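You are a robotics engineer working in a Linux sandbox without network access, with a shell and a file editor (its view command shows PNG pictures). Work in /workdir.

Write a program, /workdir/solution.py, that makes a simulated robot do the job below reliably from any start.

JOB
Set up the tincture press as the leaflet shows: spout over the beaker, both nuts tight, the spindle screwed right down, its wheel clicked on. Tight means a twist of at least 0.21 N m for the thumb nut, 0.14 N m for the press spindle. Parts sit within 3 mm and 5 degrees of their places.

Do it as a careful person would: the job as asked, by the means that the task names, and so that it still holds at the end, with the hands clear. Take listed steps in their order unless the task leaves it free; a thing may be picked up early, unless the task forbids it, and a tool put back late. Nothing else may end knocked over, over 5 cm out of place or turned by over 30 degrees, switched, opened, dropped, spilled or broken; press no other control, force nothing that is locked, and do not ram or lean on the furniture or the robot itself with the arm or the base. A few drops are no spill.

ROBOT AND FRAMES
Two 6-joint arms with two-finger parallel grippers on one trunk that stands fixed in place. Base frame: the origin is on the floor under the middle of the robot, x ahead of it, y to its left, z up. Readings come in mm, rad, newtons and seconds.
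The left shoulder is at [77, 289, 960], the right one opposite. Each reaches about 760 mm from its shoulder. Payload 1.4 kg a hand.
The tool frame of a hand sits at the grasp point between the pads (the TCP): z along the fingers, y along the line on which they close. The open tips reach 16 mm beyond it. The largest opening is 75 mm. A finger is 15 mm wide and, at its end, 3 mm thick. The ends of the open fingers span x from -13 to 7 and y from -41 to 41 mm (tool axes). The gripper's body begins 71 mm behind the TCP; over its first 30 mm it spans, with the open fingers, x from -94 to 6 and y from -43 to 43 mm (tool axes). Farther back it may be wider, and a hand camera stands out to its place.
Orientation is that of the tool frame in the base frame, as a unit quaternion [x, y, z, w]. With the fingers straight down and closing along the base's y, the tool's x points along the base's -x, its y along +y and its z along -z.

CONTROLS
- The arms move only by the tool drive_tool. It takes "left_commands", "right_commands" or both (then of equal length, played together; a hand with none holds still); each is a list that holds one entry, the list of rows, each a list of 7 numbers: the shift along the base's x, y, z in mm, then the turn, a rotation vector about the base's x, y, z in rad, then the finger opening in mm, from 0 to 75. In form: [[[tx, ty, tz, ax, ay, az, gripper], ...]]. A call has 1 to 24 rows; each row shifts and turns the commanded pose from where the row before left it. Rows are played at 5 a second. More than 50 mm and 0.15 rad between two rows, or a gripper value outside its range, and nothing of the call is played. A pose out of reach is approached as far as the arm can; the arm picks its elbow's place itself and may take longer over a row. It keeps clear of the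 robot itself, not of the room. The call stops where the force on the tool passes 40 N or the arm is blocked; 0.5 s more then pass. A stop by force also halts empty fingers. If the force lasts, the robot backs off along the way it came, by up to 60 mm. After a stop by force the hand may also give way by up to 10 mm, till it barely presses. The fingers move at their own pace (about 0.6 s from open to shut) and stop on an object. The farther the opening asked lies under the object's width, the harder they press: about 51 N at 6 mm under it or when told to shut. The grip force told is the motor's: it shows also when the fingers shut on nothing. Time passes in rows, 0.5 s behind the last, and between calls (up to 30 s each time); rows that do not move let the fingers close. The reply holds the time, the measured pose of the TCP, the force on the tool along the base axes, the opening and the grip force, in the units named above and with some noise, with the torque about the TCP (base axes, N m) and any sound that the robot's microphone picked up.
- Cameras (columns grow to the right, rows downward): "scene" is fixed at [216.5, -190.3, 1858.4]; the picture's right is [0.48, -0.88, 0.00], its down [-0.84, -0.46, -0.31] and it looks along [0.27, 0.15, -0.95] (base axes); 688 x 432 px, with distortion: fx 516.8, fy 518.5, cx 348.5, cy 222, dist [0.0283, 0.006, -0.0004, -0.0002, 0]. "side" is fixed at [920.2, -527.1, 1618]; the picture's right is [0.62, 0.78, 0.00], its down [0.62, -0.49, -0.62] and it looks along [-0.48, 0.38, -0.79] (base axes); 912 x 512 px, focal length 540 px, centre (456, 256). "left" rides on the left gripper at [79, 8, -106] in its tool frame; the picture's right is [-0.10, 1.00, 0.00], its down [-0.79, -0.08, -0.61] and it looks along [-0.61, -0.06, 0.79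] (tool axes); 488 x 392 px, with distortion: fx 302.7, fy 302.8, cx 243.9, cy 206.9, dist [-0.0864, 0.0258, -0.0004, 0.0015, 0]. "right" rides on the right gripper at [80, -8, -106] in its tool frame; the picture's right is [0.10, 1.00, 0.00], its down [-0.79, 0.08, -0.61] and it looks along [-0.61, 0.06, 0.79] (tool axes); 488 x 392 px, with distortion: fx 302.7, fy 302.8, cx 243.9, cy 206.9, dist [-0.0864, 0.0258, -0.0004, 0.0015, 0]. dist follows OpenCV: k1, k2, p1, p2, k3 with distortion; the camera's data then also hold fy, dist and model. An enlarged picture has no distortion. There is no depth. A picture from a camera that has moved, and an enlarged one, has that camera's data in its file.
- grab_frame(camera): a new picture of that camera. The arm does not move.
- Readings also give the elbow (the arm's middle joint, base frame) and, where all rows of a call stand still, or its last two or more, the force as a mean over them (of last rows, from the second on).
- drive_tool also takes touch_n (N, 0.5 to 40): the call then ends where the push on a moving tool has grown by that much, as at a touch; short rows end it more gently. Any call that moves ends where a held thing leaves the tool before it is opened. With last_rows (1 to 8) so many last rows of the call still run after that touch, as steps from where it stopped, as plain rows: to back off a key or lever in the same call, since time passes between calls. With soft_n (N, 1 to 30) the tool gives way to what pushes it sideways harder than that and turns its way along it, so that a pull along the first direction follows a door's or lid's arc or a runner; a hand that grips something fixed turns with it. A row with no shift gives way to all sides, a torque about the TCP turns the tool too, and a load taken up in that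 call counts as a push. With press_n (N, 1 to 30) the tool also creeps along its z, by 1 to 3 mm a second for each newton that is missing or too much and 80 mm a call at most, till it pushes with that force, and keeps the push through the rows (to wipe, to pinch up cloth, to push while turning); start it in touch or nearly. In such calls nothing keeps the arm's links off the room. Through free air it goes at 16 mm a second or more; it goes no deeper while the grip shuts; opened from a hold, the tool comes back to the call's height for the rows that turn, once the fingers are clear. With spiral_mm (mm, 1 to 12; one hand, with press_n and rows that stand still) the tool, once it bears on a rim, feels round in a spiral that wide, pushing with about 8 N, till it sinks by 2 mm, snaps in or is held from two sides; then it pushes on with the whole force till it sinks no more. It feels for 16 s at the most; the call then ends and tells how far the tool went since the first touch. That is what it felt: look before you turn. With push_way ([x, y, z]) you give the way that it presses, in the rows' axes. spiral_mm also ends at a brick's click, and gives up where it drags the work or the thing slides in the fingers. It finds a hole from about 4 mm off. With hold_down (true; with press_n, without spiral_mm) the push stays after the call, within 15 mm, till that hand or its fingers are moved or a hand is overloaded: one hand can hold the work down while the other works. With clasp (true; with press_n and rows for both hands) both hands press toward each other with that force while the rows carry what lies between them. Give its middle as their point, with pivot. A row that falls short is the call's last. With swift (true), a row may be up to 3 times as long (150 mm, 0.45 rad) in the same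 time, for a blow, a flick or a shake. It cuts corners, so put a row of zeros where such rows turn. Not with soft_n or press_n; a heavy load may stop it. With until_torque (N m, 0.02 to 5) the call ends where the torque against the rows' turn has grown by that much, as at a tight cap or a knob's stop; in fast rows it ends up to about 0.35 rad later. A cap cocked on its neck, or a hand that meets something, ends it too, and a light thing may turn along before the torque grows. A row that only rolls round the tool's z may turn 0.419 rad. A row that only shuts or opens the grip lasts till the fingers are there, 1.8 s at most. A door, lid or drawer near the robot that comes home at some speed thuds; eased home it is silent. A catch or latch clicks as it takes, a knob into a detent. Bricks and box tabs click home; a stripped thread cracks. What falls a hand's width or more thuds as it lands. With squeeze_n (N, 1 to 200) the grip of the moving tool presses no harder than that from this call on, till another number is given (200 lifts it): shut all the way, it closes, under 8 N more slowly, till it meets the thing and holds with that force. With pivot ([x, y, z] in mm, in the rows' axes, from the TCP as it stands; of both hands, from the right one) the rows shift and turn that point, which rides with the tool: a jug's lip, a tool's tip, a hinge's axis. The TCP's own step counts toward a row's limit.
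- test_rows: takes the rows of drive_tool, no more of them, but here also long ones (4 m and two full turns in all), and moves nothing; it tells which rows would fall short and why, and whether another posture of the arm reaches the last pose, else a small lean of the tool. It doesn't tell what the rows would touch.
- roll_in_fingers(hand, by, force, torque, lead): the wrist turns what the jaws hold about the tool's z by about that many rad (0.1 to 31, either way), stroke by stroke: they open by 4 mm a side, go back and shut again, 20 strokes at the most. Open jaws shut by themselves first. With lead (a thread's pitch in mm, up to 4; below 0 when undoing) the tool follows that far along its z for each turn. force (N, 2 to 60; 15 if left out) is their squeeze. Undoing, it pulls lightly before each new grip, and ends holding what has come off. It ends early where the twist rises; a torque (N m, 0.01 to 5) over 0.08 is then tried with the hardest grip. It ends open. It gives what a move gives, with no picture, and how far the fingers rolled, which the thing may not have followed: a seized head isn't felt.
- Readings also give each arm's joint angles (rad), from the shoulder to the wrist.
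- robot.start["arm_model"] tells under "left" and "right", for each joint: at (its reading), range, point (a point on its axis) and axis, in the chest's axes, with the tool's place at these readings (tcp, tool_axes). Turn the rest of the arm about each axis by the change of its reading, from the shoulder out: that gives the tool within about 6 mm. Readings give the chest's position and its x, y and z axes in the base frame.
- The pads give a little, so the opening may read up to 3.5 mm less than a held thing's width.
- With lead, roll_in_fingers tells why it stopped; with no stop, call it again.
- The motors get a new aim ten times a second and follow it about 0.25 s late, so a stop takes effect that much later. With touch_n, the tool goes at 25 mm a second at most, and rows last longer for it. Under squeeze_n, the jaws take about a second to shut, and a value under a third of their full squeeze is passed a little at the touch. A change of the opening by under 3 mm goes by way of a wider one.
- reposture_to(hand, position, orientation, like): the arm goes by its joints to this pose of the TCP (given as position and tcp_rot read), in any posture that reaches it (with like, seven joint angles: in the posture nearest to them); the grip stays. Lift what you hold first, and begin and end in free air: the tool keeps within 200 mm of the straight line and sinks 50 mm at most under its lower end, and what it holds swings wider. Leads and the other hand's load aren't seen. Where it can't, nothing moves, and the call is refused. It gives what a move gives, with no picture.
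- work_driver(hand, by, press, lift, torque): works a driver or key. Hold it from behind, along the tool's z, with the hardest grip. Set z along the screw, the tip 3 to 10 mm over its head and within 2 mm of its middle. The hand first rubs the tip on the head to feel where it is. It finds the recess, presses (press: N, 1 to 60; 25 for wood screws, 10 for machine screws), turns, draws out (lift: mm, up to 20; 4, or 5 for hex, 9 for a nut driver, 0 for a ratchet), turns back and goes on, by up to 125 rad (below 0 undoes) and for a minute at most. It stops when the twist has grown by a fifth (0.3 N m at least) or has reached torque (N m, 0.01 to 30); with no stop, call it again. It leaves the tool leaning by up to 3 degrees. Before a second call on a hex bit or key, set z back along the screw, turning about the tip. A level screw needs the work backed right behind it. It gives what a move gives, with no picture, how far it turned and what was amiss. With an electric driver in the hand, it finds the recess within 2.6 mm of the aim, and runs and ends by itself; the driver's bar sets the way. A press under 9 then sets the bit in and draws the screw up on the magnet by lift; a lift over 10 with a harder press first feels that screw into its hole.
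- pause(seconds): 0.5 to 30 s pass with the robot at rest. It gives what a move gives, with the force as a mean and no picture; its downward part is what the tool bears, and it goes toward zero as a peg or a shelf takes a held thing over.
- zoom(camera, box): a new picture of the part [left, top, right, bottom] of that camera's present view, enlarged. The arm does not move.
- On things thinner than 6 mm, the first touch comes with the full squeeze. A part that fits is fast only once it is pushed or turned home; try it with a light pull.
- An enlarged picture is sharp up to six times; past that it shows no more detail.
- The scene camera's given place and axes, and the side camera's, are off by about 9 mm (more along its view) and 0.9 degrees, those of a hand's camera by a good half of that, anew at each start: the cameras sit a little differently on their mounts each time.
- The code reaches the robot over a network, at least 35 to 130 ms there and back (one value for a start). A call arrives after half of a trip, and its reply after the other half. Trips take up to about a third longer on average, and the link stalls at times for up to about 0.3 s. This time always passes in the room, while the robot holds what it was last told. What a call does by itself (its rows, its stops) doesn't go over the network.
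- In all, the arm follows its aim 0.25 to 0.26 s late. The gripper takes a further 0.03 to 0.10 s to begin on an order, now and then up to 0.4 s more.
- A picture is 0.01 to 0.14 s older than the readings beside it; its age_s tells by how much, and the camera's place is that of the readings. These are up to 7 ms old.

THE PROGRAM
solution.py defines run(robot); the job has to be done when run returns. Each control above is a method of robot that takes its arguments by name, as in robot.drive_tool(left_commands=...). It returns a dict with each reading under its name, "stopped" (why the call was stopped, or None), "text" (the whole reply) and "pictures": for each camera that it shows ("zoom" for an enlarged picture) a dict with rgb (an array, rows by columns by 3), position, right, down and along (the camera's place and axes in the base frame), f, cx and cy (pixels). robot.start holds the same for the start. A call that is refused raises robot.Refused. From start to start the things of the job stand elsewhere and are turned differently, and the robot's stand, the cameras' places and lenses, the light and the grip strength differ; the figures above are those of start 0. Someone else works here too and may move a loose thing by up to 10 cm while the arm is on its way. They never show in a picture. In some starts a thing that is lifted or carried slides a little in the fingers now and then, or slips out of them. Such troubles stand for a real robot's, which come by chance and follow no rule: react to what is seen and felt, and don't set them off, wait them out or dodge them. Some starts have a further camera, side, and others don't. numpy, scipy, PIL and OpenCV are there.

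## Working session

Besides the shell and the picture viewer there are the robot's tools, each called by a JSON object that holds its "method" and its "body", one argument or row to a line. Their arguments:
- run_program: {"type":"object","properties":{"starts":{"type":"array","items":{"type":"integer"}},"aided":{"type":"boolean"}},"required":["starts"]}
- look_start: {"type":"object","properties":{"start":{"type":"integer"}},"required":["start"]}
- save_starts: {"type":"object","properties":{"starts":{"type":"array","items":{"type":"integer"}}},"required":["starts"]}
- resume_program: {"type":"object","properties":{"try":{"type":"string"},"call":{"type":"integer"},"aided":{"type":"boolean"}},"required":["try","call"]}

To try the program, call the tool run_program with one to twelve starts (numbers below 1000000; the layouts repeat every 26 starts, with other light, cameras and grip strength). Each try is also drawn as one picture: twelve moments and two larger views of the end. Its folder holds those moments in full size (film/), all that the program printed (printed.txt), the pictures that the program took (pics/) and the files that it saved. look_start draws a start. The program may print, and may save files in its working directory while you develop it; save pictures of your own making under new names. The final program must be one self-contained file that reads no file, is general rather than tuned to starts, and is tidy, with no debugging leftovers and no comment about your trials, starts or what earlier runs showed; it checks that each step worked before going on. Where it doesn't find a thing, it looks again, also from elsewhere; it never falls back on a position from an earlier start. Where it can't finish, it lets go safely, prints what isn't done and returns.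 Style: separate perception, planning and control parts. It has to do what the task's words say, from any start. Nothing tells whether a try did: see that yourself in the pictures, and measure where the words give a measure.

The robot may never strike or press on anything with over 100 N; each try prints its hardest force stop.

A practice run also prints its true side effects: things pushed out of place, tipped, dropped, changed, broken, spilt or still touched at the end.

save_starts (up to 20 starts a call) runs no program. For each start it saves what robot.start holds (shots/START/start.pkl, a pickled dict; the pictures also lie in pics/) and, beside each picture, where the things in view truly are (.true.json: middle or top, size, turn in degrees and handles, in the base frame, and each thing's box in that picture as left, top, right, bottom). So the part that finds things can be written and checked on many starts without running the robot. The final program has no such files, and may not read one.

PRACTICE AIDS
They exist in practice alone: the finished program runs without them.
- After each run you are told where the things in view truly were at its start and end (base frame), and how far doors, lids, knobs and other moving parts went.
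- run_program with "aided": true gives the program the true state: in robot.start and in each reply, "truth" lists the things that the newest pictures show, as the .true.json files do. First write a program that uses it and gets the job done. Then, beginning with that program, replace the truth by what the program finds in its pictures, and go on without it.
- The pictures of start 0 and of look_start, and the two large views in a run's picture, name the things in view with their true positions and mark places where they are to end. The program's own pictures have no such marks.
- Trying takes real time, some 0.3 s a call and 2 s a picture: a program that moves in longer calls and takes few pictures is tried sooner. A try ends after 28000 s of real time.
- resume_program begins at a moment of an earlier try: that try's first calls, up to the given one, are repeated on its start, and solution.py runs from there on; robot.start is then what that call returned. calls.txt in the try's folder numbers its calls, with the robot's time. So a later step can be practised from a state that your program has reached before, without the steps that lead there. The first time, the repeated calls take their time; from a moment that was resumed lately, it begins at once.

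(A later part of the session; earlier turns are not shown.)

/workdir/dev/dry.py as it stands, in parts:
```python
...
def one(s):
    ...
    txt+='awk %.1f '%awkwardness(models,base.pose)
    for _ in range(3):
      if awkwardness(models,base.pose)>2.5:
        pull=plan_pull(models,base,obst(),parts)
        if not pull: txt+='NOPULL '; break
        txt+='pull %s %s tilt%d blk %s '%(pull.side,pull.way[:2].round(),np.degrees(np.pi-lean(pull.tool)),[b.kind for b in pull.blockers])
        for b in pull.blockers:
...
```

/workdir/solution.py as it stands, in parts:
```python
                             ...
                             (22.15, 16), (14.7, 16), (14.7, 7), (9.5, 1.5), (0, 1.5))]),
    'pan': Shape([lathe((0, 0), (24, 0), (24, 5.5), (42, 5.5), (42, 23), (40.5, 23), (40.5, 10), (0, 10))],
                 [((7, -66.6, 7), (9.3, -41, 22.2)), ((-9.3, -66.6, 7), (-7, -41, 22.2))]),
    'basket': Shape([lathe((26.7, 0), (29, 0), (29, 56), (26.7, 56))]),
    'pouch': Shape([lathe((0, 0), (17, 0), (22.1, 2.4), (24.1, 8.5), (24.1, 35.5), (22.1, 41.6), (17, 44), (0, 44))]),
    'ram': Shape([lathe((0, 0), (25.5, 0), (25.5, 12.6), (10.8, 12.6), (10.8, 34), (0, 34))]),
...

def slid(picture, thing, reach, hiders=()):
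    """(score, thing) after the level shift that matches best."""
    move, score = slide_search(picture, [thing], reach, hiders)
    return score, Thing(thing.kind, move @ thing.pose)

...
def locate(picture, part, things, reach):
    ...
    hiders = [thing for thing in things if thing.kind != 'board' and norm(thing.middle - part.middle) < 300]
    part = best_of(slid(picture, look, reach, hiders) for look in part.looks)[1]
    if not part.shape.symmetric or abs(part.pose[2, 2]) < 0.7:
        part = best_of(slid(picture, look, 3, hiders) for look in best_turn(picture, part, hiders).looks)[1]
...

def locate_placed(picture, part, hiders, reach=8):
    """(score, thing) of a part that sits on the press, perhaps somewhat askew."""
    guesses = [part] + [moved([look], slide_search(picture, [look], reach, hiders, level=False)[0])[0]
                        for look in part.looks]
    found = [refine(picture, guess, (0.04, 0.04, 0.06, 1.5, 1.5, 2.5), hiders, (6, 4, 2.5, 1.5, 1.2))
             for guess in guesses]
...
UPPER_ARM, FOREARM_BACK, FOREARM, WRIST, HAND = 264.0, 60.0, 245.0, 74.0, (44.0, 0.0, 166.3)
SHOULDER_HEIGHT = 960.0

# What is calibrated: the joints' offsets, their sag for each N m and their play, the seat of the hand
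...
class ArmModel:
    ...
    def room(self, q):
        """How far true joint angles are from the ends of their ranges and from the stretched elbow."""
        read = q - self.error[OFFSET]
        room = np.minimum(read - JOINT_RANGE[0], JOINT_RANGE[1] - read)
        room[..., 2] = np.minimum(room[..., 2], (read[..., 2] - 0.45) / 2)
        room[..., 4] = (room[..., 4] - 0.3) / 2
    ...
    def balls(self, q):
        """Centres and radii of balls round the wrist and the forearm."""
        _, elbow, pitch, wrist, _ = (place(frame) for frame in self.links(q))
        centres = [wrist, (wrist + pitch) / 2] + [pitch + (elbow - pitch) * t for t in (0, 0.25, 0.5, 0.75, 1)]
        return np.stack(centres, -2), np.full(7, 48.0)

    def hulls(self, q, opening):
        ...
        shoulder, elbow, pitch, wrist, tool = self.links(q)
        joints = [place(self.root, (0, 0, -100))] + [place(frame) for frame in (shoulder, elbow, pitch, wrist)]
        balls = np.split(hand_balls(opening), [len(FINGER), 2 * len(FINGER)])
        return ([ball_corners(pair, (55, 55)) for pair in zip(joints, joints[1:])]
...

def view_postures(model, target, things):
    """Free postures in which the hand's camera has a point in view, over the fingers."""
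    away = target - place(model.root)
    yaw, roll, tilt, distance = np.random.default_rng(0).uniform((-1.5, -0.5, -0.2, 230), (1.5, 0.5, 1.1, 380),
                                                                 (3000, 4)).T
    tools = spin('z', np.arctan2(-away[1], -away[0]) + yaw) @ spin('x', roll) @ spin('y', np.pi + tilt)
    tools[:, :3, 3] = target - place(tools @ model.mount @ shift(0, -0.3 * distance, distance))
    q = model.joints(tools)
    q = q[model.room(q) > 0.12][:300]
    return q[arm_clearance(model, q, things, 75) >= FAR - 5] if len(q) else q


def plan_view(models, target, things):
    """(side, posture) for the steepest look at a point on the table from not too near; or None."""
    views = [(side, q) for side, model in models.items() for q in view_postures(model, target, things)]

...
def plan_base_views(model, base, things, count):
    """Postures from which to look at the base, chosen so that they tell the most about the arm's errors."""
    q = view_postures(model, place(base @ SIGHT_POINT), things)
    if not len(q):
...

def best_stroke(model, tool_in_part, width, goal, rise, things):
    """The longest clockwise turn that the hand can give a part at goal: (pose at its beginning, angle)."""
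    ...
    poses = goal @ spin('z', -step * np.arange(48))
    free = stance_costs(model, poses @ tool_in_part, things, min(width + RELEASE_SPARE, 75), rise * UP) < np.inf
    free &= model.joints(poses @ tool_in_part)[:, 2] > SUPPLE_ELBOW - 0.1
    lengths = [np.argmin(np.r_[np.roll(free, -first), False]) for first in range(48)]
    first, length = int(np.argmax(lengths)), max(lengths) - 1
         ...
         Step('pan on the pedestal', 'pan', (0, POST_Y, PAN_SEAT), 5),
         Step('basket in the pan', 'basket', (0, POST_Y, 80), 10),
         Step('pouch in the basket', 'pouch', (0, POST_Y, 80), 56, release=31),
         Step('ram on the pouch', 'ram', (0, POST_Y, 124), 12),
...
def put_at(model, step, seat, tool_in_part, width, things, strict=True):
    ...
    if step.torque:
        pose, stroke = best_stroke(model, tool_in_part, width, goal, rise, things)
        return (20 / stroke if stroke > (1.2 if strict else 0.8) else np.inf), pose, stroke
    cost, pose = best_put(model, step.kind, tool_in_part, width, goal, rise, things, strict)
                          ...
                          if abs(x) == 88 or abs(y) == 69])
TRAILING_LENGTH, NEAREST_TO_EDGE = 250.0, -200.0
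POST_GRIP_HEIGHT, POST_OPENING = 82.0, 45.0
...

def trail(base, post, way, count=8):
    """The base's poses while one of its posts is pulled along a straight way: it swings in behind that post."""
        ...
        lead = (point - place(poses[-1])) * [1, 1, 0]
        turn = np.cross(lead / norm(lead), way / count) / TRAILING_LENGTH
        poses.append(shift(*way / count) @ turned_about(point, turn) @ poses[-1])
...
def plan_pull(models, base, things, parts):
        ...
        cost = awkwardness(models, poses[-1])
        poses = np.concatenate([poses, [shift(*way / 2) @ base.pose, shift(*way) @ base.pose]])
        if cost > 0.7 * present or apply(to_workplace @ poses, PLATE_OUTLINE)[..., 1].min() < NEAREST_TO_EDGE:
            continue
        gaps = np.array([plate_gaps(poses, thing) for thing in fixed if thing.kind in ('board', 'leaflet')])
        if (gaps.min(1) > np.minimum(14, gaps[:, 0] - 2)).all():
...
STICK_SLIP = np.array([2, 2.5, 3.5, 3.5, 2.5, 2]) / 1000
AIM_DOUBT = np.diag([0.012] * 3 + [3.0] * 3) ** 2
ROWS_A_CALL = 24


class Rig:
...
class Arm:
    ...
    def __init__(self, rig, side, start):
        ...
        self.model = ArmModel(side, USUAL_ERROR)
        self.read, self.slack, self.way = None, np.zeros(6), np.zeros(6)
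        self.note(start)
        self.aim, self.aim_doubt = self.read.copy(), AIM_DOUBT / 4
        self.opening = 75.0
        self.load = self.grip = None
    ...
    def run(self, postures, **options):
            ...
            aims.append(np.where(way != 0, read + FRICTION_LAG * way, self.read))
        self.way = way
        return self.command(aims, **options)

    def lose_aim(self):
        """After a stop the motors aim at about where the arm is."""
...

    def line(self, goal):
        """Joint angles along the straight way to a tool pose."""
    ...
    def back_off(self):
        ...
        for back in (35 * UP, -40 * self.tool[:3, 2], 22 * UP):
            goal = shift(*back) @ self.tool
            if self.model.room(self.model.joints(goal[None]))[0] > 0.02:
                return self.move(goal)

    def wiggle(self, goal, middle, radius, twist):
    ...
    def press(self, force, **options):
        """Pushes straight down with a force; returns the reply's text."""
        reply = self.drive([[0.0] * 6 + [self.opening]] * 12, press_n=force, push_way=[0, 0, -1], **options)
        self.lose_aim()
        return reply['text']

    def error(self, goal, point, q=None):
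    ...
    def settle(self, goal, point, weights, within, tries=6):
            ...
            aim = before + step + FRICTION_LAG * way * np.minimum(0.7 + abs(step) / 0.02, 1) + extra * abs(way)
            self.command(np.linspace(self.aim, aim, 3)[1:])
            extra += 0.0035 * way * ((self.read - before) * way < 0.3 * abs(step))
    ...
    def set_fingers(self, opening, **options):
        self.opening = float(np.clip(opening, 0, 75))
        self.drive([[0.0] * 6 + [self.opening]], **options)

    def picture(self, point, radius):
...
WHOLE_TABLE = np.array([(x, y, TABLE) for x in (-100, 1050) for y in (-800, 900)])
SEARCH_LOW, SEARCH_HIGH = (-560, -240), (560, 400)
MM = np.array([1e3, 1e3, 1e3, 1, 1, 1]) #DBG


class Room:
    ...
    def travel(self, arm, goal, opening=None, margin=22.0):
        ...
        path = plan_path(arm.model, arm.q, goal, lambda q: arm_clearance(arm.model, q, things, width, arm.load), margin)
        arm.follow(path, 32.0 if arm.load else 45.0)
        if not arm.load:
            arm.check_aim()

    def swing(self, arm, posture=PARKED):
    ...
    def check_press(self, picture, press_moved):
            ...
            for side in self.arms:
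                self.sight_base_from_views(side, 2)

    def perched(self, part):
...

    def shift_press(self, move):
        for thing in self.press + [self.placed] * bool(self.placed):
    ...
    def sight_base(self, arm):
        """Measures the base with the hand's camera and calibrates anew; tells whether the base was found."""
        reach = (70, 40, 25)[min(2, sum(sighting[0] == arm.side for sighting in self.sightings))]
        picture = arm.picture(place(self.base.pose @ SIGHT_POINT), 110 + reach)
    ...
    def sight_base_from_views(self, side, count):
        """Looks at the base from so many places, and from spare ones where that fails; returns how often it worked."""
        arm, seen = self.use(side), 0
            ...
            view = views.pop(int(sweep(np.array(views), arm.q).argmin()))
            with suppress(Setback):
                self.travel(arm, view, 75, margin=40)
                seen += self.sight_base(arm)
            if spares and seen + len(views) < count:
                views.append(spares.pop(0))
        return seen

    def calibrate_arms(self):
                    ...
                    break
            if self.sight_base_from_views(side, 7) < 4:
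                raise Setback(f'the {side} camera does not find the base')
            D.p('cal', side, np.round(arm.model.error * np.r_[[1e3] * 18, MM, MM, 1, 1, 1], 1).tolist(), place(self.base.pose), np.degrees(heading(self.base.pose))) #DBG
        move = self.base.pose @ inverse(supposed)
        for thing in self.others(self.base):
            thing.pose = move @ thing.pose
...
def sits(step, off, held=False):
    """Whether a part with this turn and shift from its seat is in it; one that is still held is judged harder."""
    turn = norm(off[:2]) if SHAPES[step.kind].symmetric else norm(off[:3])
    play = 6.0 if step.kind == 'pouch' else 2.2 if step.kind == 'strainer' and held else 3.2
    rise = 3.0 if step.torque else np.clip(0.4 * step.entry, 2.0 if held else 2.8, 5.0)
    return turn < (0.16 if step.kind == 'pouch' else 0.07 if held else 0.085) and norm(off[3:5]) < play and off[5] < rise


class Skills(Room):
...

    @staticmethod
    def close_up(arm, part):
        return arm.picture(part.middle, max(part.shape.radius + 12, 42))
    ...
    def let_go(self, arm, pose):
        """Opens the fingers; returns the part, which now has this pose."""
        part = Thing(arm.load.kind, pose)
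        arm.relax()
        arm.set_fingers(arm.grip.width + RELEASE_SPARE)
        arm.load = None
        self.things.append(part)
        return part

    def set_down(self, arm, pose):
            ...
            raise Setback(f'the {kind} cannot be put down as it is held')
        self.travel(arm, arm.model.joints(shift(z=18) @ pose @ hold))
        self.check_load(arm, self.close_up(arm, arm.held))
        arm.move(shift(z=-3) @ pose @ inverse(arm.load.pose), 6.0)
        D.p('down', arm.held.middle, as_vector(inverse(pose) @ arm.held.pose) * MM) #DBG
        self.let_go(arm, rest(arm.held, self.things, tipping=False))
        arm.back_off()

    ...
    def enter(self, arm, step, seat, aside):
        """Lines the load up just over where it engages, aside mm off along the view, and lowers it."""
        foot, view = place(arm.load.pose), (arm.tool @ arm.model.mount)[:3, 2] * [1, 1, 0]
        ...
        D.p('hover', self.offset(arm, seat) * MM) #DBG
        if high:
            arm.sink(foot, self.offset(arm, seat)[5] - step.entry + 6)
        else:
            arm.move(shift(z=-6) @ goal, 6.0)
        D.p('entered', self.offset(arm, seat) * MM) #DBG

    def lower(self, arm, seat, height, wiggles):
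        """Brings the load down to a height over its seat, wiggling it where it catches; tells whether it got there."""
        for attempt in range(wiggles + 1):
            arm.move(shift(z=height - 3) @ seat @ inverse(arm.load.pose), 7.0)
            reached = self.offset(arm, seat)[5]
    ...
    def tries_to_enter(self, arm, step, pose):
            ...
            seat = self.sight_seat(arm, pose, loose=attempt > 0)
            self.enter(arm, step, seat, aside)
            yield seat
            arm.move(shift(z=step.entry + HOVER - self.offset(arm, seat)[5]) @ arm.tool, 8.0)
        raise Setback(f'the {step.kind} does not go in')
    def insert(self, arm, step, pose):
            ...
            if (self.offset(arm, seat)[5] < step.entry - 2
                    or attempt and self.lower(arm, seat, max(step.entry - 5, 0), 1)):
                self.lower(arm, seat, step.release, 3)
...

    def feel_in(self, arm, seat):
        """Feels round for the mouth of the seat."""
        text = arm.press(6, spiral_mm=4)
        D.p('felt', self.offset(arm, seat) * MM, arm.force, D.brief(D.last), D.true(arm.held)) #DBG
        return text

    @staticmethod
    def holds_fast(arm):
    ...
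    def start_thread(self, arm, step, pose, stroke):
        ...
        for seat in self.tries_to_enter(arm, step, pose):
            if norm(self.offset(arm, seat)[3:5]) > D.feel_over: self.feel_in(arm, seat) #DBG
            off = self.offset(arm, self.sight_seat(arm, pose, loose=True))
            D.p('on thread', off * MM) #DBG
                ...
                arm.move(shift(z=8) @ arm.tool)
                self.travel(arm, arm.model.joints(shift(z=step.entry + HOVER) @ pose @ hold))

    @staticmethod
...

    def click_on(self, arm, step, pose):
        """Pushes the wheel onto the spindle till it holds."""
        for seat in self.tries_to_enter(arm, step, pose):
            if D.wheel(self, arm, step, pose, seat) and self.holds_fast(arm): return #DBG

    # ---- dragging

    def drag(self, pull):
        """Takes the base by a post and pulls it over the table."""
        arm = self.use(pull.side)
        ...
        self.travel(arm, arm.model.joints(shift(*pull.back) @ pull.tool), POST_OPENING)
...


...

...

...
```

```bash
cd /workdir; cp -r src /tmp/src_ctx7; cat > /tmp/e1.py <<'EOF'
exec(open('/workdir/dev/ed.py').read())
# geometry: pan pins
sub(g,"""    'pan': Shape([lathe((0, 0), (24, 0), (24, 5.5), (42, 5.5), (42, 23), (40.5, 23), (40.5, 10), (0, 10))],
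""","""    'pan': Shape([lathe((0, 0), (24, 0), (24, 5.5), (42, 5.5), (42, 23), (40.5, 23), (40.5, 10), (0, 10))]
                 + [lathe((0, 10), (3.1, 10), (3.1, 13), (1.5, 17.2), (0, 17.2), at=corner)
                    for corner in itertools.product((-23.5, 23.5), repeat=2)],
""")
# kinematics
sub(k,"""        room = np.minimum(read - JOINT_RANGE[0], JOINT_RANGE[1] - read)
""","""        room = np.minimum(np.minimum(read, q) - JOINT_RANGE[0], JOINT_RANGE[1] - np.maximum(read, q))
""")
sub(k,'''"""How far true joint angles are from the ends of their ranges and from the stretched elbow."""''',
 '''"""How far true joint angles, and their readings, are from the ranges' ends and from the stretched elbow."""''')
sub(k,"""        _, elbow, pitch, wrist, _ = (place(frame) for frame in self.links(q))
        centres = [wrist, (wrist + pitch) / 2] + [pitch + (elbow - pitch) * t for t in (0, 0.25, 0.5, 0.75, 1)]
        return np.stack(centres, -2), np.full(7, 48.0)
""","""        frames = self.links(q)
        elbow, pitch, wrist = (place(frame) for frame in frames[1:4])
        centres = [place(frames[3], WRIST_MOTOR), wrist, (wrist + pitch) / 2]
        centres += [pitch + (elbow - pitch) * share for share in (0, 0.25, 0.5, 0.75, 1)]
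        return np.stack(centres, -2), np.full(len(centres), 48.0)
""")
sub(k,"""        joints = [place(self.root, (0, 0, -100))] + [place(frame) for frame in (shoulder, elbow, pitch, wrist)]
""","""        joints = [place(self.root, (0, 0, -100)), *map(place, (shoulder, elbow, pitch, wrist)),
                  place(wrist, WRIST_MOTOR)]
""")
sub(k,"SHOULDER_HEIGHT = 960.0\n","SHOULDER_HEIGHT, WRIST_MOTOR = 960.0, (-70.0, 0.0, 0.0)\n")
# vision
sub(v,'''def slid(picture, thing, reach, hiders=()):
    """(score, thing) after the level shift that matches best."""
    move, score = slide_search(picture, [thing], reach, hiders)
''','''def slid(picture, thing, reach, hiders=(), level=True):
    """(score, thing) after the shift that matches best."""
    move, score = slide_search(picture, [thing], reach, hiders, level)
''')
sub(v,"""    part = best_of(slid(picture, look, reach, hiders) for look in part.looks)[1]
    if not part.shape""","""    sight = (part.middle - picture.eye) / norm(part.middle - picture.eye)
    if sight[2] > -0.55:
        return locate_by_size(picture, part, hiders, reach, sight * [1, 1, 0])
    part = best_of(slid(picture, look, reach, hiders) for look in part.looks)[1]
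    if not part.shape""")
sub(v,'''def locate_placed(picture''','''def locate_by_size(picture, part, hiders, reach, away):
    """(score, thing) of a loose part in a flat view, where only its size tells how far away it is."""
    found = []
    for depth, look in itertools.product((0, -8, 8, -16, 16), part.looks):
        guess = slid(picture, Thing(part.kind, shift(*depth * away) @ look.pose), reach, hiders, level=False)[1]
        score, thing = refine(picture, guess, (0.04, 0.04, 0.1, 4, 4, 2), hiders, (6, 4, 2.5, 1.5, 1.2))
        found.append((score - 0.002 * norm((thing.middle - part.middle) * [1, 1, 3]), thing))
    return best_of(found)


def locate_placed(picture''')
sub(v,"""    guesses = [part] + [moved([look], slide_search(picture, [look], reach, hiders, level=False)[0])[0]
                        for look in part.looks]
""","""    guesses = [part] + [slid(picture, look, reach, hiders, level=False)[1] for look in part.looks]
""")
# planning
sub(p,'''    away = target - place(model.root)
    yaw, roll, tilt, distance = np.random.default_rng(0).uniform((-1.5, -0.5, -0.2, 230), (1.5, 0.5, 1.1, 380),
                                                                 (3000, 4)).T
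    tools = spin('z', np.arctan2(-away[1], -away[0]) + yaw) @ spin('x', roll) @ spin('y', np.pi + tilt)
    tools[:, :3, 3] = target - place(tools @ model.mount @ shift(0, -0.3 * distance, distance))
    q = model.joints(tools)
    q = q[model.room(q) > 0.12][:300]
    return q[arm_clearance(model, q, things, 75) >= FAR - 5] if len(q) else q
''','''    away, found = target - place(model.root), []
    for nearest, farthest, tilts in ((230, 380, (-0.2, 1.1)), (300, 480, (-0.5, 1.1)), (400, 600, (-0.7, 1.1))):
        low, high = (-1.5, -0.5, tilts[0], nearest), (1.5, 0.5, tilts[1], farthest)
        yaw, roll, tilt, distance = np.random.default_rng(0).uniform(low, high, (3000, 4)).T
        tools = spin('z', np.arctan2(-away[1], -away[0]) + yaw) @ spin('x', roll) @ spin('y', np.pi + tilt)
        tools[:, :3, 3] = target - place(tools @ model.mount @ shift(0, -0.3 * distance, distance))
        q = model.joints(tools)
        q = q[model.room(q) > 0.12][:300]
        found += list(q[arm_clearance(model, q, things, 75) >= FAR - 5] if len(q) else q)
        if len(found) >= enough:
            break
    return np.array(found)
''')
sub(p,'''def view_postures(model, target, things):
    """Free postures in which the hand's camera has a point in view, over the fingers."""''','''def view_postures(model, target, things, enough):
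    """Free postures in which the hand's camera has a point in view; far ones only where near ones are not enough."""''')
sub(p,"for q in view_postures(model, target, things)]","for q in view_postures(model, target, things, 0)]")
sub(p,"q = view_postures(model, place(base @ SIGHT_POINT), things)","q = view_postures(model, place(base @ SIGHT_POINT), things, 60)")
sub(p,"def best_stroke(model, tool_in_part, width, goal, rise, things):","def best_stroke(model, tool_in_part, width, goal, rise, things, strict):")
sub(p,"""    free = stance_costs(model, poses @ tool_in_part, things, min(width + RELEASE_SPARE, 75), rise * UP) < np.inf
    free &= model.joints(poses @ tool_in_part)[:, 2] > SUPPLE_ELBOW - 0.1
""","""    free = stance_costs(model, poses @ tool_in_part, things, min(width + RELEASE_SPARE, 75), rise * UP, strict) < np.inf
    free &= model.joints(poses @ tool_in_part)[:, 2] > SUPPLE_ELBOW - (0.1 if strict else 0.3)
""")
sub(p,"""        pose, stroke = best_stroke(model, tool_in_part, width, goal, rise, things)
""","""        pose, stroke = best_stroke(model, tool_in_part, width, goal, rise, things, True)
        if stroke < 1.5 and not strict:
            pose, stroke = best_stroke(model, tool_in_part, width, goal, rise, things, False)
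""")
sub(p,"56, release=31)","56, release=35)")
sub(p,"(0, POST_Y, 80), 10),","(0, POST_Y, 80), 7.2),")
sub(p,"TRAILING_LENGTH, NEAREST_TO_EDGE = 250.0, -200.0","TRAILING_LENGTH, NEAREST_TO_EDGE = 190.0, -200.0")
sub(p,"def trail(base, post, way, count=8):","def trail(base, post, way, length=TRAILING_LENGTH, count=8):")
sub(p,"way / count) / TRAILING_LENGTH","way / count) / length")
sub(p,"""        poses = np.concatenate([poses, [shift(*way / 2) @ base.pose, shift(*way) @ base.pose]])
        if cost > 0.7 * present or apply(to_workplace @ poses, PLATE_OUTLINE)[..., 1].min() < NEAREST_TO_EDGE:
            continue
""","""        if cost > 0.7 * present:
            continue
        poses = np.concatenate([poses, *(trail(base.pose, post, way, length, 4)[1:] for length in (135, 1e3))])
        if apply(to_workplace @ poses, PLATE_OUTLINE)[..., 1].min() < NEAREST_TO_EDGE:
            continue
""")
# arm
sub(ar,"AIM_DOUBT = np.diag([0.012] * 3 + [3.0] * 3) ** 2\n","""STIFFNESS = np.array([200.0, 200.0, 200.0, 10.0, 10.0, 10.0])
WEIGHTS = {'beaker': 0.65, 'strainer': 0.2, 'pan': 0.9, 'basket': 2.0, 'pouch': 0.5, 'ram': 0.4, 'sleeve': 0.65,
           'bar': 2.0, 'nut': 0.4, 'spindle': 1.4, 'wheel': 0.6}
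""")
sub(ar,"""        self.read, self.slack, self.way = None, np.zeros(6), np.zeros(6)
        self.note(start)
        self.aim, self.aim_doubt = self.read.copy(), AIM_DOUBT / 4
""","""        self.read, self.slack, self.sounds = None, np.zeros(6), []
        self.note(start)
        self.aim, self.aim_known = self.read.copy(), False
""")
sub(ar,"""        self.way = way
        return self.command""","""        return self.command""")
s=open(ar).read(); a=s.index("    def lose_aim(self):"); b=s.index("    def line(self, goal):")
s=s[:a]+'''    def retrace(self, postures):
        """Goes back a little along the postures that it was going through."""
        here = sweep(postures, self.q).argmin()
        with suppress(Blocked):
            self.follow(postures[max(here - 3, 0):here + 1][::-1], 15.0)

    def reset_aim(self):
        """Makes the motors aim at where the arm is: after a stop or a press their aim is not known."""
        self.aim, self.aim_known = self.read.copy(), False
        tool = self.nominal.tool(self.aim)
        with suppress(Setback):
            reply = self.rig.call('reposture_to', hand=self.side, position=place(tool).tolist(),
                                  orientation=Rotation.from_matrix(tool[:3, :3]).as_quat().tolist(),
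                                  like=np.insert(self.aim, 2, 0.0).tolist())
            self.aim_known = not reply['stopped']
        D.p('reset aim', self.aim_known, (self.read - self.aim) * 1e3) #DBG

    def droop(self, q):
        """How far the weight of the load bends the joints."""
        if self.load is None:
            return np.zeros(6)
        heights = place(self.nominal.tool(q + 1e-3 * np.eye(7, 6)), self.load.middle)[:, 2]
        return WEIGHTS[self.load.kind] * (heights[6] - heights[:6]) / STIFFNESS

    def command(self, aims, **options):
        """Sends the motors' aims. Returns False if a torque that was asked for ended the motion early."""
        if not np.isfinite(aims).all():
            raise Setback(f'the {self.side} arm does not reach')
        aims = np.clip([aim - self.droop(aim) for aim in aims], JOINT_RANGE[0] + 0.004, JOINT_RANGE[1] - 0.004)
        tools = self.nominal.tool(np.array([self.aim, *aims]))
        turns = Rotation.from_matrix(tools[1:, :3, :3] @ np.swapaxes(tools[:-1, :3, :3], 1, 2)).as_rotvec()
        rows = np.c_[np.diff(tools[:, :3, 3], axis=0), turns, np.full(len(turns), self.opening)]
        sizes = np.maximum(norm(rows[:, :3], axis=1) / 49.9, norm(turns, axis=1) / 0.1499)
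        parts = np.ceil(sizes / (3 if options.get('swift') else 1) + 1e-9).astype(int)
        rows[:, :6] /= parts[:, None]
        rows = np.repeat(rows, parts, axis=0)
        for part in np.array_split(rows, np.ceil(len(rows) / ROWS_A_CALL)):
            reply = self.drive(part.tolist(), **options)
            trouble = reply['stopped'] or next((words for words in MISHAPS if words in reply['text']), None)
            if trouble:
                D.p('TROUBLE', D.brief(reply)) #DBG
                self.reset_aim()
                if 'until_torque' in options and 'torque' in trouble:
                    return False
                raise Blocked(f'the {self.side} arm was stopped: {trouble}')
        self.aim = aims[-1]
        D.track(self) #DBG
        return True

    def drive(self, rows, **options):
        reply = self.rig.call('drive_tool', **{f'{self.side}_commands': [rows]}, **options)
        self.sounds += [line for line in reply['text'].splitlines() if line.startswith('heard')]
        if self.load and 'left the tool' in (reply['stopped'] or ''):
            kind, self.load = self.load.kind, None
            self.reset_aim()
            raise Setback(f'the {kind} has slipped out of the fingers')
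        return reply

'''+s[b:]
open(ar,'w').write(s)
sub(ar,"ROWS_A_CALL = 24\n","ROWS_A_CALL = 24\nMISHAPS = 'out of reach', 'leant on something'\n")
sub(ar,'''        """Pushes straight down with a force; returns the reply's text."""
        reply = self.drive([[0.0] * 6 + [self.opening]] * 12, press_n=force, push_way=[0, 0, -1], **options)
        self.lose_aim()
        return reply['text']
''','''        """Pushes straight down with a force, then eases off."""
        self.drive([[0.0] * 6 + [self.opening]] * 12, press_n=force, push_way=[0, 0, -1], **options)
        D.p('pressed', self.force, D.brief(D.last)) #DBG
        self.reset_aim()
''')
sub(ar,"self.command(np.linspace(self.aim, aim, 3)[1:])","self.command(np.linspace(before, aim, 3)[1:])")
sub(ar,"""        self.drive([[0.0] * 6 + [self.opening]], **options)
""","""        if self.drive([[0.0] * 6 + [self.opening]], **options)['stopped']:
            self.reset_aim()
""")
sub(ar,'''    def line(self, goal):''','''    def reaches(self, goal):
        return self.model.room(self.model.joints(goal[None]))[0] > 0.02

    def line(self, goal):''')
sub(ar,"""            goal = shift(*back) @ self.tool
            if self.model.room(self.model.joints(goal[None]))[0] > 0.02:
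                return self.move(goal)
""","""            if self.reaches(shift(*back) @ self.tool):
                return self.move(shift(*back) @ self.tool)
""")
# room
sub(ro,"""        arm.follow(path, 32.0 if arm.load else 45.0)
        if not arm.load:
            arm.check_aim()
""",'''        if not arm.aim_known:
            arm.reset_aim()
        postures = np.vstack([arm.q, arm.steps(path, 32.0 if arm.load else 45.0)])
        try:
            arm.run(postures[1:])
        except Blocked:
            arm.retrace(postures)
            raise

    def come_down_to(self, arm, tool, opening=None):
        """Travels to a tool pose, arriving from as far above as the arm reaches."""
        rise = next((rise for rise in (26, 18, 10) if arm.reaches(shift(z=rise) @ tool)), 0)
        self.travel(arm, arm.model.joints(shift(z=rise) @ tool), opening)
        if rise:
            arm.move(tool, 10.0)
''')
sub(ro,"""                self.sight_base_from_views(side, 2)
""","""                self.sight_base_from_views(side, max(2, BASE_VIEWS - self.count_sightings(side)))
""")
sub(ro,"min(2, sum(sighting[0] == arm.side for sighting in self.sightings))","min(2, self.count_sightings(arm.side))")
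sub(ro,"""    def shift_press(self, move):""","""    def count_sightings(self, side):
        return sum(sighting[0] == side for sighting in self.sightings)

    def shift_press(self, move):""")
sub(ro,"SEARCH_LOW, SEARCH_HIGH = (-560, -240), (560, 400)\n","SEARCH_LOW, SEARCH_HIGH = (-560, -240), (560, 400)\nBASE_VIEWS = 7\n")
sub(ro,"""            if self.sight_base_from_views(side, 7) < 4:
                raise Setback(f'the {side} camera does not find the base')
""","""            self.sight_base_from_views(side, BASE_VIEWS)
""")
sub(ro,"""        move = self.base.pose @ inverse(supposed)
""","""        if len(self.sightings) < 4:
            raise Setback('the cameras on the hands do not find the base')
        move = self.base.pose @ inverse(supposed)
""")
sub(ro,'''from spare ones where that fails; returns how often it worked."""''','''from spare ones where that fails."""''')
sub(ro,"""                views.append(spares.pop(0))
        return seen
""","""                views.append(spares.pop(0))
""")
# skills
sub(sk,"""    turn = norm(off[:2]) if SHAPES[step.kind].symmetric else norm(off[:3])
""","""    tilt, yaw = norm(off[:2]), 0.0 if SHAPES[step.kind].symmetric else abs(off[2])
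""")
sub(sk,"""    return turn < (0.16 if step.kind == 'pouch' else 0.07 if held else 0.085) and norm(off[3:5]) < play and off[5] < rise
""","""    slant = 0.16 if step.kind == 'pouch' else 0.07 if held else 0.085
    return tilt < slant and yaw < 0.055 and norm(off[3:5]) < play and off[5] < rise
""")
sub(sk,"""        part = Thing(arm.load.kind, pose)
        arm.relax()
        arm.set_fingers(arm.grip.width + RELEASE_SPARE)
        arm.load = None
        self.things.append(part)
        return part
""","""        part, arm.load = Thing(arm.load.kind, pose), None
        self.things.append(part)
        with suppress(Blocked):
            arm.relax()
        arm.set_fingers(arm.grip.width + RELEASE_SPARE)
        if arm.width < arm.opening - 4:
            D.p('HEMMED', arm.width, arm.opening) #DBG
            arm.set_fingers(arm.width - 1)
        return part
""")
sub(sk,'''"""Opens the fingers; returns the part, which now has this pose."""''','''"""Opens the fingers as far as they have room; returns the part, which now has this pose."""''')
sub(sk,"        self.travel(arm, arm.model.joints(shift(z=18) @ pose @ hold))\n","        self.come_down_to(arm, shift(z=18) @ pose @ hold)\n")
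sub(sk,"""        self.let_go(arm, rest(arm.held, self.things, tipping=False))
""","""        if norm(place(arm.held.pose) - place(pose)) > 10:
            arm.back_off()
            raise Setback(f'the {kind} does not get down to the table')
        self.let_go(arm, rest(arm.held, self.things, tipping=False))
""")
sub(sk,'''        """Lines the load up just over where it engages, aside mm off along the view, and lowers it."""''',
'''        """Lines the load up just over where it engages, aside mm off along the view; lowers it if that worked."""''')
sub(sk,"""        if high:
            arm.sink(""","""        if norm(arm.error(hover, foot) * [40, 40, 15, 1, 1, 0.6]) > 4.5:
            return False
        if high:
            arm.sink(""")
sub(sk,"""        D.p('entered', self.offset(arm, seat) * MM) #DBG
""","""        D.p('entered', self.offset(arm, seat) * MM) #DBG
        return True
""")
sub(sk,"""            arm.move(shift(z=height - 3) @ seat""","""            arm.move(shift(z=height or -3) @ seat""")
sub(sk,"""                    or attempt and self.lower(arm, seat, max(step.entry - 5, 0), 1)):""","""                    or attempt and self.lower(arm, seat, max(step.entry - 7, 0), 1)):""")
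sub(sk,"""            self.enter(arm, step, seat, aside)
            yield seat
""","""            if self.enter(arm, step, seat, aside):
                yield seat
""")
s=open(sk).read(); a=s.index("    def feel_in(self"); b=s.index("    @staticmethod\n    def holds_fast")
s=s[:a]+'''    def feel_in(self, arm, seat):
        """Feels round for the mouth of the seat, if the load is near enough to find it."""
        if norm(self.offset(arm, seat)[3:5]) < 4:
            arm.press(6, spiral_mm=4)
            D.p('felt', self.offset(arm, seat) * MM, D.true(arm.held)) #DBG

'''+s[b:]
a=s.index("    def click_on(self"); b=s.index("    # ---- dragging")
s=s[:a]+'''    def click_on(self, arm, step, pose):
        """Pushes the wheel onto the spindle till it is heard to snap in, or holds under a pull."""
        arm.sounds.clear()
        for seat in self.tries_to_enter(arm, step, pose):
            if self.offset(arm, seat)[5] > step.entry - 3.5:
                self.feel_in(arm, seat)
            else:
                self.lower(arm, seat, 0, 0)
            for force in (10, 18):
                if self.offset(arm, seat)[5] < step.entry - 4 and not arm.heard('snap'):
                    arm.press(force)
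            D.p('wheel', arm.sounds, self.offset(arm, seat) * MM, D.true(arm.held)) #DBG
            if arm.heard('snap') or (self.offset(arm, seat)[5] < 3 and self.holds_fast(arm)):
                return

'''+s[b:]
open(sk,'w').write(s)
sub(ar,"""    def reaches(self, goal):""","""    def heard(self, word):
        return any(word in sound for sound in self.sounds)

    def reaches(self, goal):""")
sub(sk,"""            if norm(self.offset(arm, seat)[3:5]) > D.feel_over: self.feel_in(arm, seat) #DBG
""","""            if norm(self.offset(arm, seat)[3:5]) > 1.2:
                self.feel_in(arm, seat)
""")
sub(sk,"""            arm.check_aim()
""","")
sub(sk,"""                lead = min(lead + short, 90.0)
        finally:
            arm.relax()
""","""                lead = min(lead + short, 90.0)
        except Blocked:
            pass
        finally:
            arm.relax()
""")
sub(sk,"""            arm.move(shift(*pull.back) @ arm.tool)
""","""            with suppress(Setback):
                arm.move(shift(*pull.back) @ arm.tool)
""")
# job
sub(jb,"""            for _ in range(3):
                if arm.load:
                    with suppress(Setback):
                        self.put_aside(arm)
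""","""            for attempt in range(4):
                if arm.load:
                    with suppress(Setback):
                        self.put_aside(arm, 3 * attempt)
""")
sub(jb,'''    def put_aside(self, arm):
        """Lifts the load clear of the press and sets it down wherever there is room; one that holds fast is left."""''',
'''    def put_aside(self, arm, skipped):
        """Lifts the load clear of the press and sets it down, skipping so many places; one that holds fast is left."""''')
sub(jb,"part, things), 40)):","part, things), skipped, 40)):")
sub(jb,"self.base.pose) < 2.5:","self.base.pose) < 1.0:")
sub(jb,"        self.travel(arm, arm.model.joints(shift(z=step.entry + HOVER) @ pose @ hold))\n","        self.come_down_to(arm, shift(z=step.entry + HOVER) @ pose @ hold)\n")
sub(jb,"        self.travel(arm, arm.model.joints(shift(z=max(height + 24, step.entry)) @ pose @ grip.tools[0]), grip.width + 16)\n",
"""        tool = shift(z=max(height + 24, step.entry)) @ pose @ grip.tools[0]
        self.travel(arm, arm.model.joints(tool), grip.width + 16)
""")
EOF
python3 /tmp/e1.py && cat > dev/h8.py <<'EOF'
def brief(r): return ' | '.join(l for l in r['text'].splitlines() if not l.startswith(('left_','right_','chest','t:','truth','left joints allow','right joints allow')))[:400]
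def d_true(thing):
    c=[t for t in getattr(D,'truth',None) or [] if KIND.get(t['name'])==thing.kind]
    if not c: return ''
    t=min(c,key=lambda t:norm(np.array(t['centre'])-thing.middle)); return 'TRUE %s %s y%d t%d'%([int(v) for v in t['centre']],[int(v) for v in t['foot_top_z']],t['yaw'],t['tilt'])
def d_found(job,picture,found):
    D.p('found',*['%s %.2f %s l%d'%(t.kind,t.score,t.middle.round(),np.degrees(lean(t.pose))) for t in found],'of',job.missing(),D.pic('top',picture.halved,job.things+found))
def d_save(job,tag):
    st=dict(things=[(t.kind,t.pose) for t in job.things],press=[job.things.index(t) for t in job.press],placed=job.placed and job.things.index(job.placed),sightings=job.sightings,stands=job.stands,
      arms={s:(a.model.error,a.model.mount,a.slack,a.aim,a.opening) for s,a in job.arms.items()},cameras=job.cameras,aligned=job.aligned,done=len(job.done))
    pickle.dump(st,open('ck_%d.pkl'%D.n,'wb')); D.p('CHECKPOINT',tag,D.n,'cpu %.0f'%time.process_time()); pickle.dump(D.tr,open('track.pkl','wb'))
def step_done(job,step):
    part=job.press[-1]; D.p('DONE',step.name,d_true(part),'want',part.middle); d_save(job,step.kind)
_call=D.call
def d_call(name,args,reply):
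    _call(name,args,reply)
    if name!='zoom' and not reply.get('stopped'):
        b=' | '.join(l for l in brief(reply).split(' | ') if l and not l.startswith(('stops so far','hardest press')))
        if b: D.p('TEXT',b)
D.brief,D.true,D.found,D.save,D.step_done,D.call=brief,d_true,d_found,d_save,step_done,d_call
_persist=Job.persist
def persist(job,step,action):
    def act():
        try: return action()
        except Setback: d_save(job,'setback'); raise
    return _persist(job,step,act)
Job.persist=persist
_run=run
def run(robot):
    keep_start(robot)
    try: _run(robot)
    except Exception: D.p(traceback.format_exc()); print(traceback.format_exc()[-300:])
    print(D.n,round(D.t),round(time.time()-D.t0))
EOF
python3 dev/build.py dev/hcommon.py dev/h8.py; python3 -m pyflakes solution.py 2>&1 | head; cat dev/dry.py
```

```text
2851 lines
python3.13: No module named pyflakes
exec(open('/workdir/dev/sv.py').read())
def layout(s):
    T=layout_truth(s) if s!=10 else layout_truth(s)+[dict(name='basket parts board',centre=[0,0,0],yaw=0,tilt=0)]; th=from_truth(T); tl=[t for t in T if KIND.get(t['name'])]
    parts=[x for x in th if x.kind in RESTS]
    if s==10: th=[x for x in th if x.kind!='board']; tl=[t for t in tl if KIND[t['name']]!='board']; th+=fixed(10); tl+=[dict(tilt=0)]*len(fixed(10))
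    for x,t in zip(th,tl):
        if x.kind=='leaflet': x.pose=x.pose@spin('z',np.pi*(x.pose[:3,1]@place(x.pose)<0))
        if x.kind=='board': x.pose=x.pose@spin('z',np.pi*(x.pose[:3,1]@place(x.pose)<0))
    for x,t in zip(th,tl):
        if x.kind in RESTS and t['tilt']>60: x.pose=shift(*t['centre'][:2],t['foot_top_z'][0])@resting_poses(x.kind,np.pi/2,spin('z',np.radians([LY])))[0]; x.pose=rest(x,[y for y in th if y.kind=='board'],False)
        elif x.kind in RESTS and t['tilt']>3: x.pose=rest(x,[y for y in th if y.kind=='board'])
    return th,parts
LY=40
def one(s):
    t0=time.time(); th,parts=layout(s); base=[x for x in th if x.kind=='base'][0]; txt=f'{s}: n={len(parts)} '
    models={k:ArmModel(k,USUAL_ERROR) for k in ('left','right')}
    obst=lambda *o:[x for x in th if x not in o]+[TRUNK]
    def put(part,way): part.pose=way.end; part.pose=rest(part,th)
    txt+='awk %.1f '%awkwardness(models,base.pose)
    for _ in range(3):
      if awkwardness(models,base.pose)>2.5:
        pull=plan_pull(models,base,obst(),parts)
        if not pull: txt+='NOPULL '; break
        txt+='pull %s %s tilt%d blk %s '%(pull.side,pull.way[:2].round(),np.degrees(np.pi-lean(pull.tool)),[b.kind for b in pull.blockers])
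        for b in pull.blockers:
            fin=cheapest_first((g.cost+tilt_cost(g.tools[0]),k,g) for k in models for g in grips(b.kind))
            ghosts=lambda spots:np.min([norm(np.maximum(abs(apply(inverse(p),spots)[:,:2])-[88,69],0),axis=1) for p in pull.poses],0)>b.shape.spread+45
            way=plan_regrasp(models,b,fin,obst(b),ghosts)
            if way: put(b,way)
            else: txt+='NOCLEAR '
        base.pose=pull.poses[8]; txt+='-> %.1f (%ds) '%(awkwardness(models,base.pose),time.time()-t0)
    for st in STEPS:
        c=[p for p in parts if p.kind==st.kind]
        if not c: txt+='|?'+st.kind; th.append(Thing(st.kind,base.pose@st.seat)); continue
        part=c[0]; parts.remove(part); seat=base.pose@st.seat; txt+='|'+st.kind[:4]
        for _ in range(5):
            fin=finishing_grips(models,st,seat,obst(part))
            if not fin: txt+=' NOFIN'; break
            if not upright(part):
                way=plan_righting(models,part,obst(part)); txt+=' right'
                if not way: txt+=' NONE'; break
                txt+='%d'%np.degrees(lean(way.end)); put(part,way); continue
            d=cheapest_pick(models,part,fin,obst(part))
            if d:
                txt+=' %s%d c%d'%(d[1][0],np.degrees(np.arctan2(-d[2].grip.tools[0,0,2],-d[2].grip.tools[0,2,2])).round(),d[0])
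                if st.torque: txt+=' s%d'%np.degrees(put_at(models[d[1]],st,seat,d[2].grip.tools[0],d[2].grip.width,obst(part))[2])
                break
            way=plan_regrasp(models,part,fin,obst(part)); txt+=' re'
            if not way: txt+=' NONE'; pickle.dump(([(x.kind,x.pose) for x in obst(part)],part.kind,part.pose,seat,STEPS.index(st)),open(f'/tmp/none{s}{part.kind}.pkl','wb')); break
            put(part,way)
        part.pose=seat
    print(txt,'%ds'%(time.time()-t0),flush=True)
if __name__=='__main__': pmap(one,range(16) if len(sys.argv)<2 else eval(sys.argv[1]))
```

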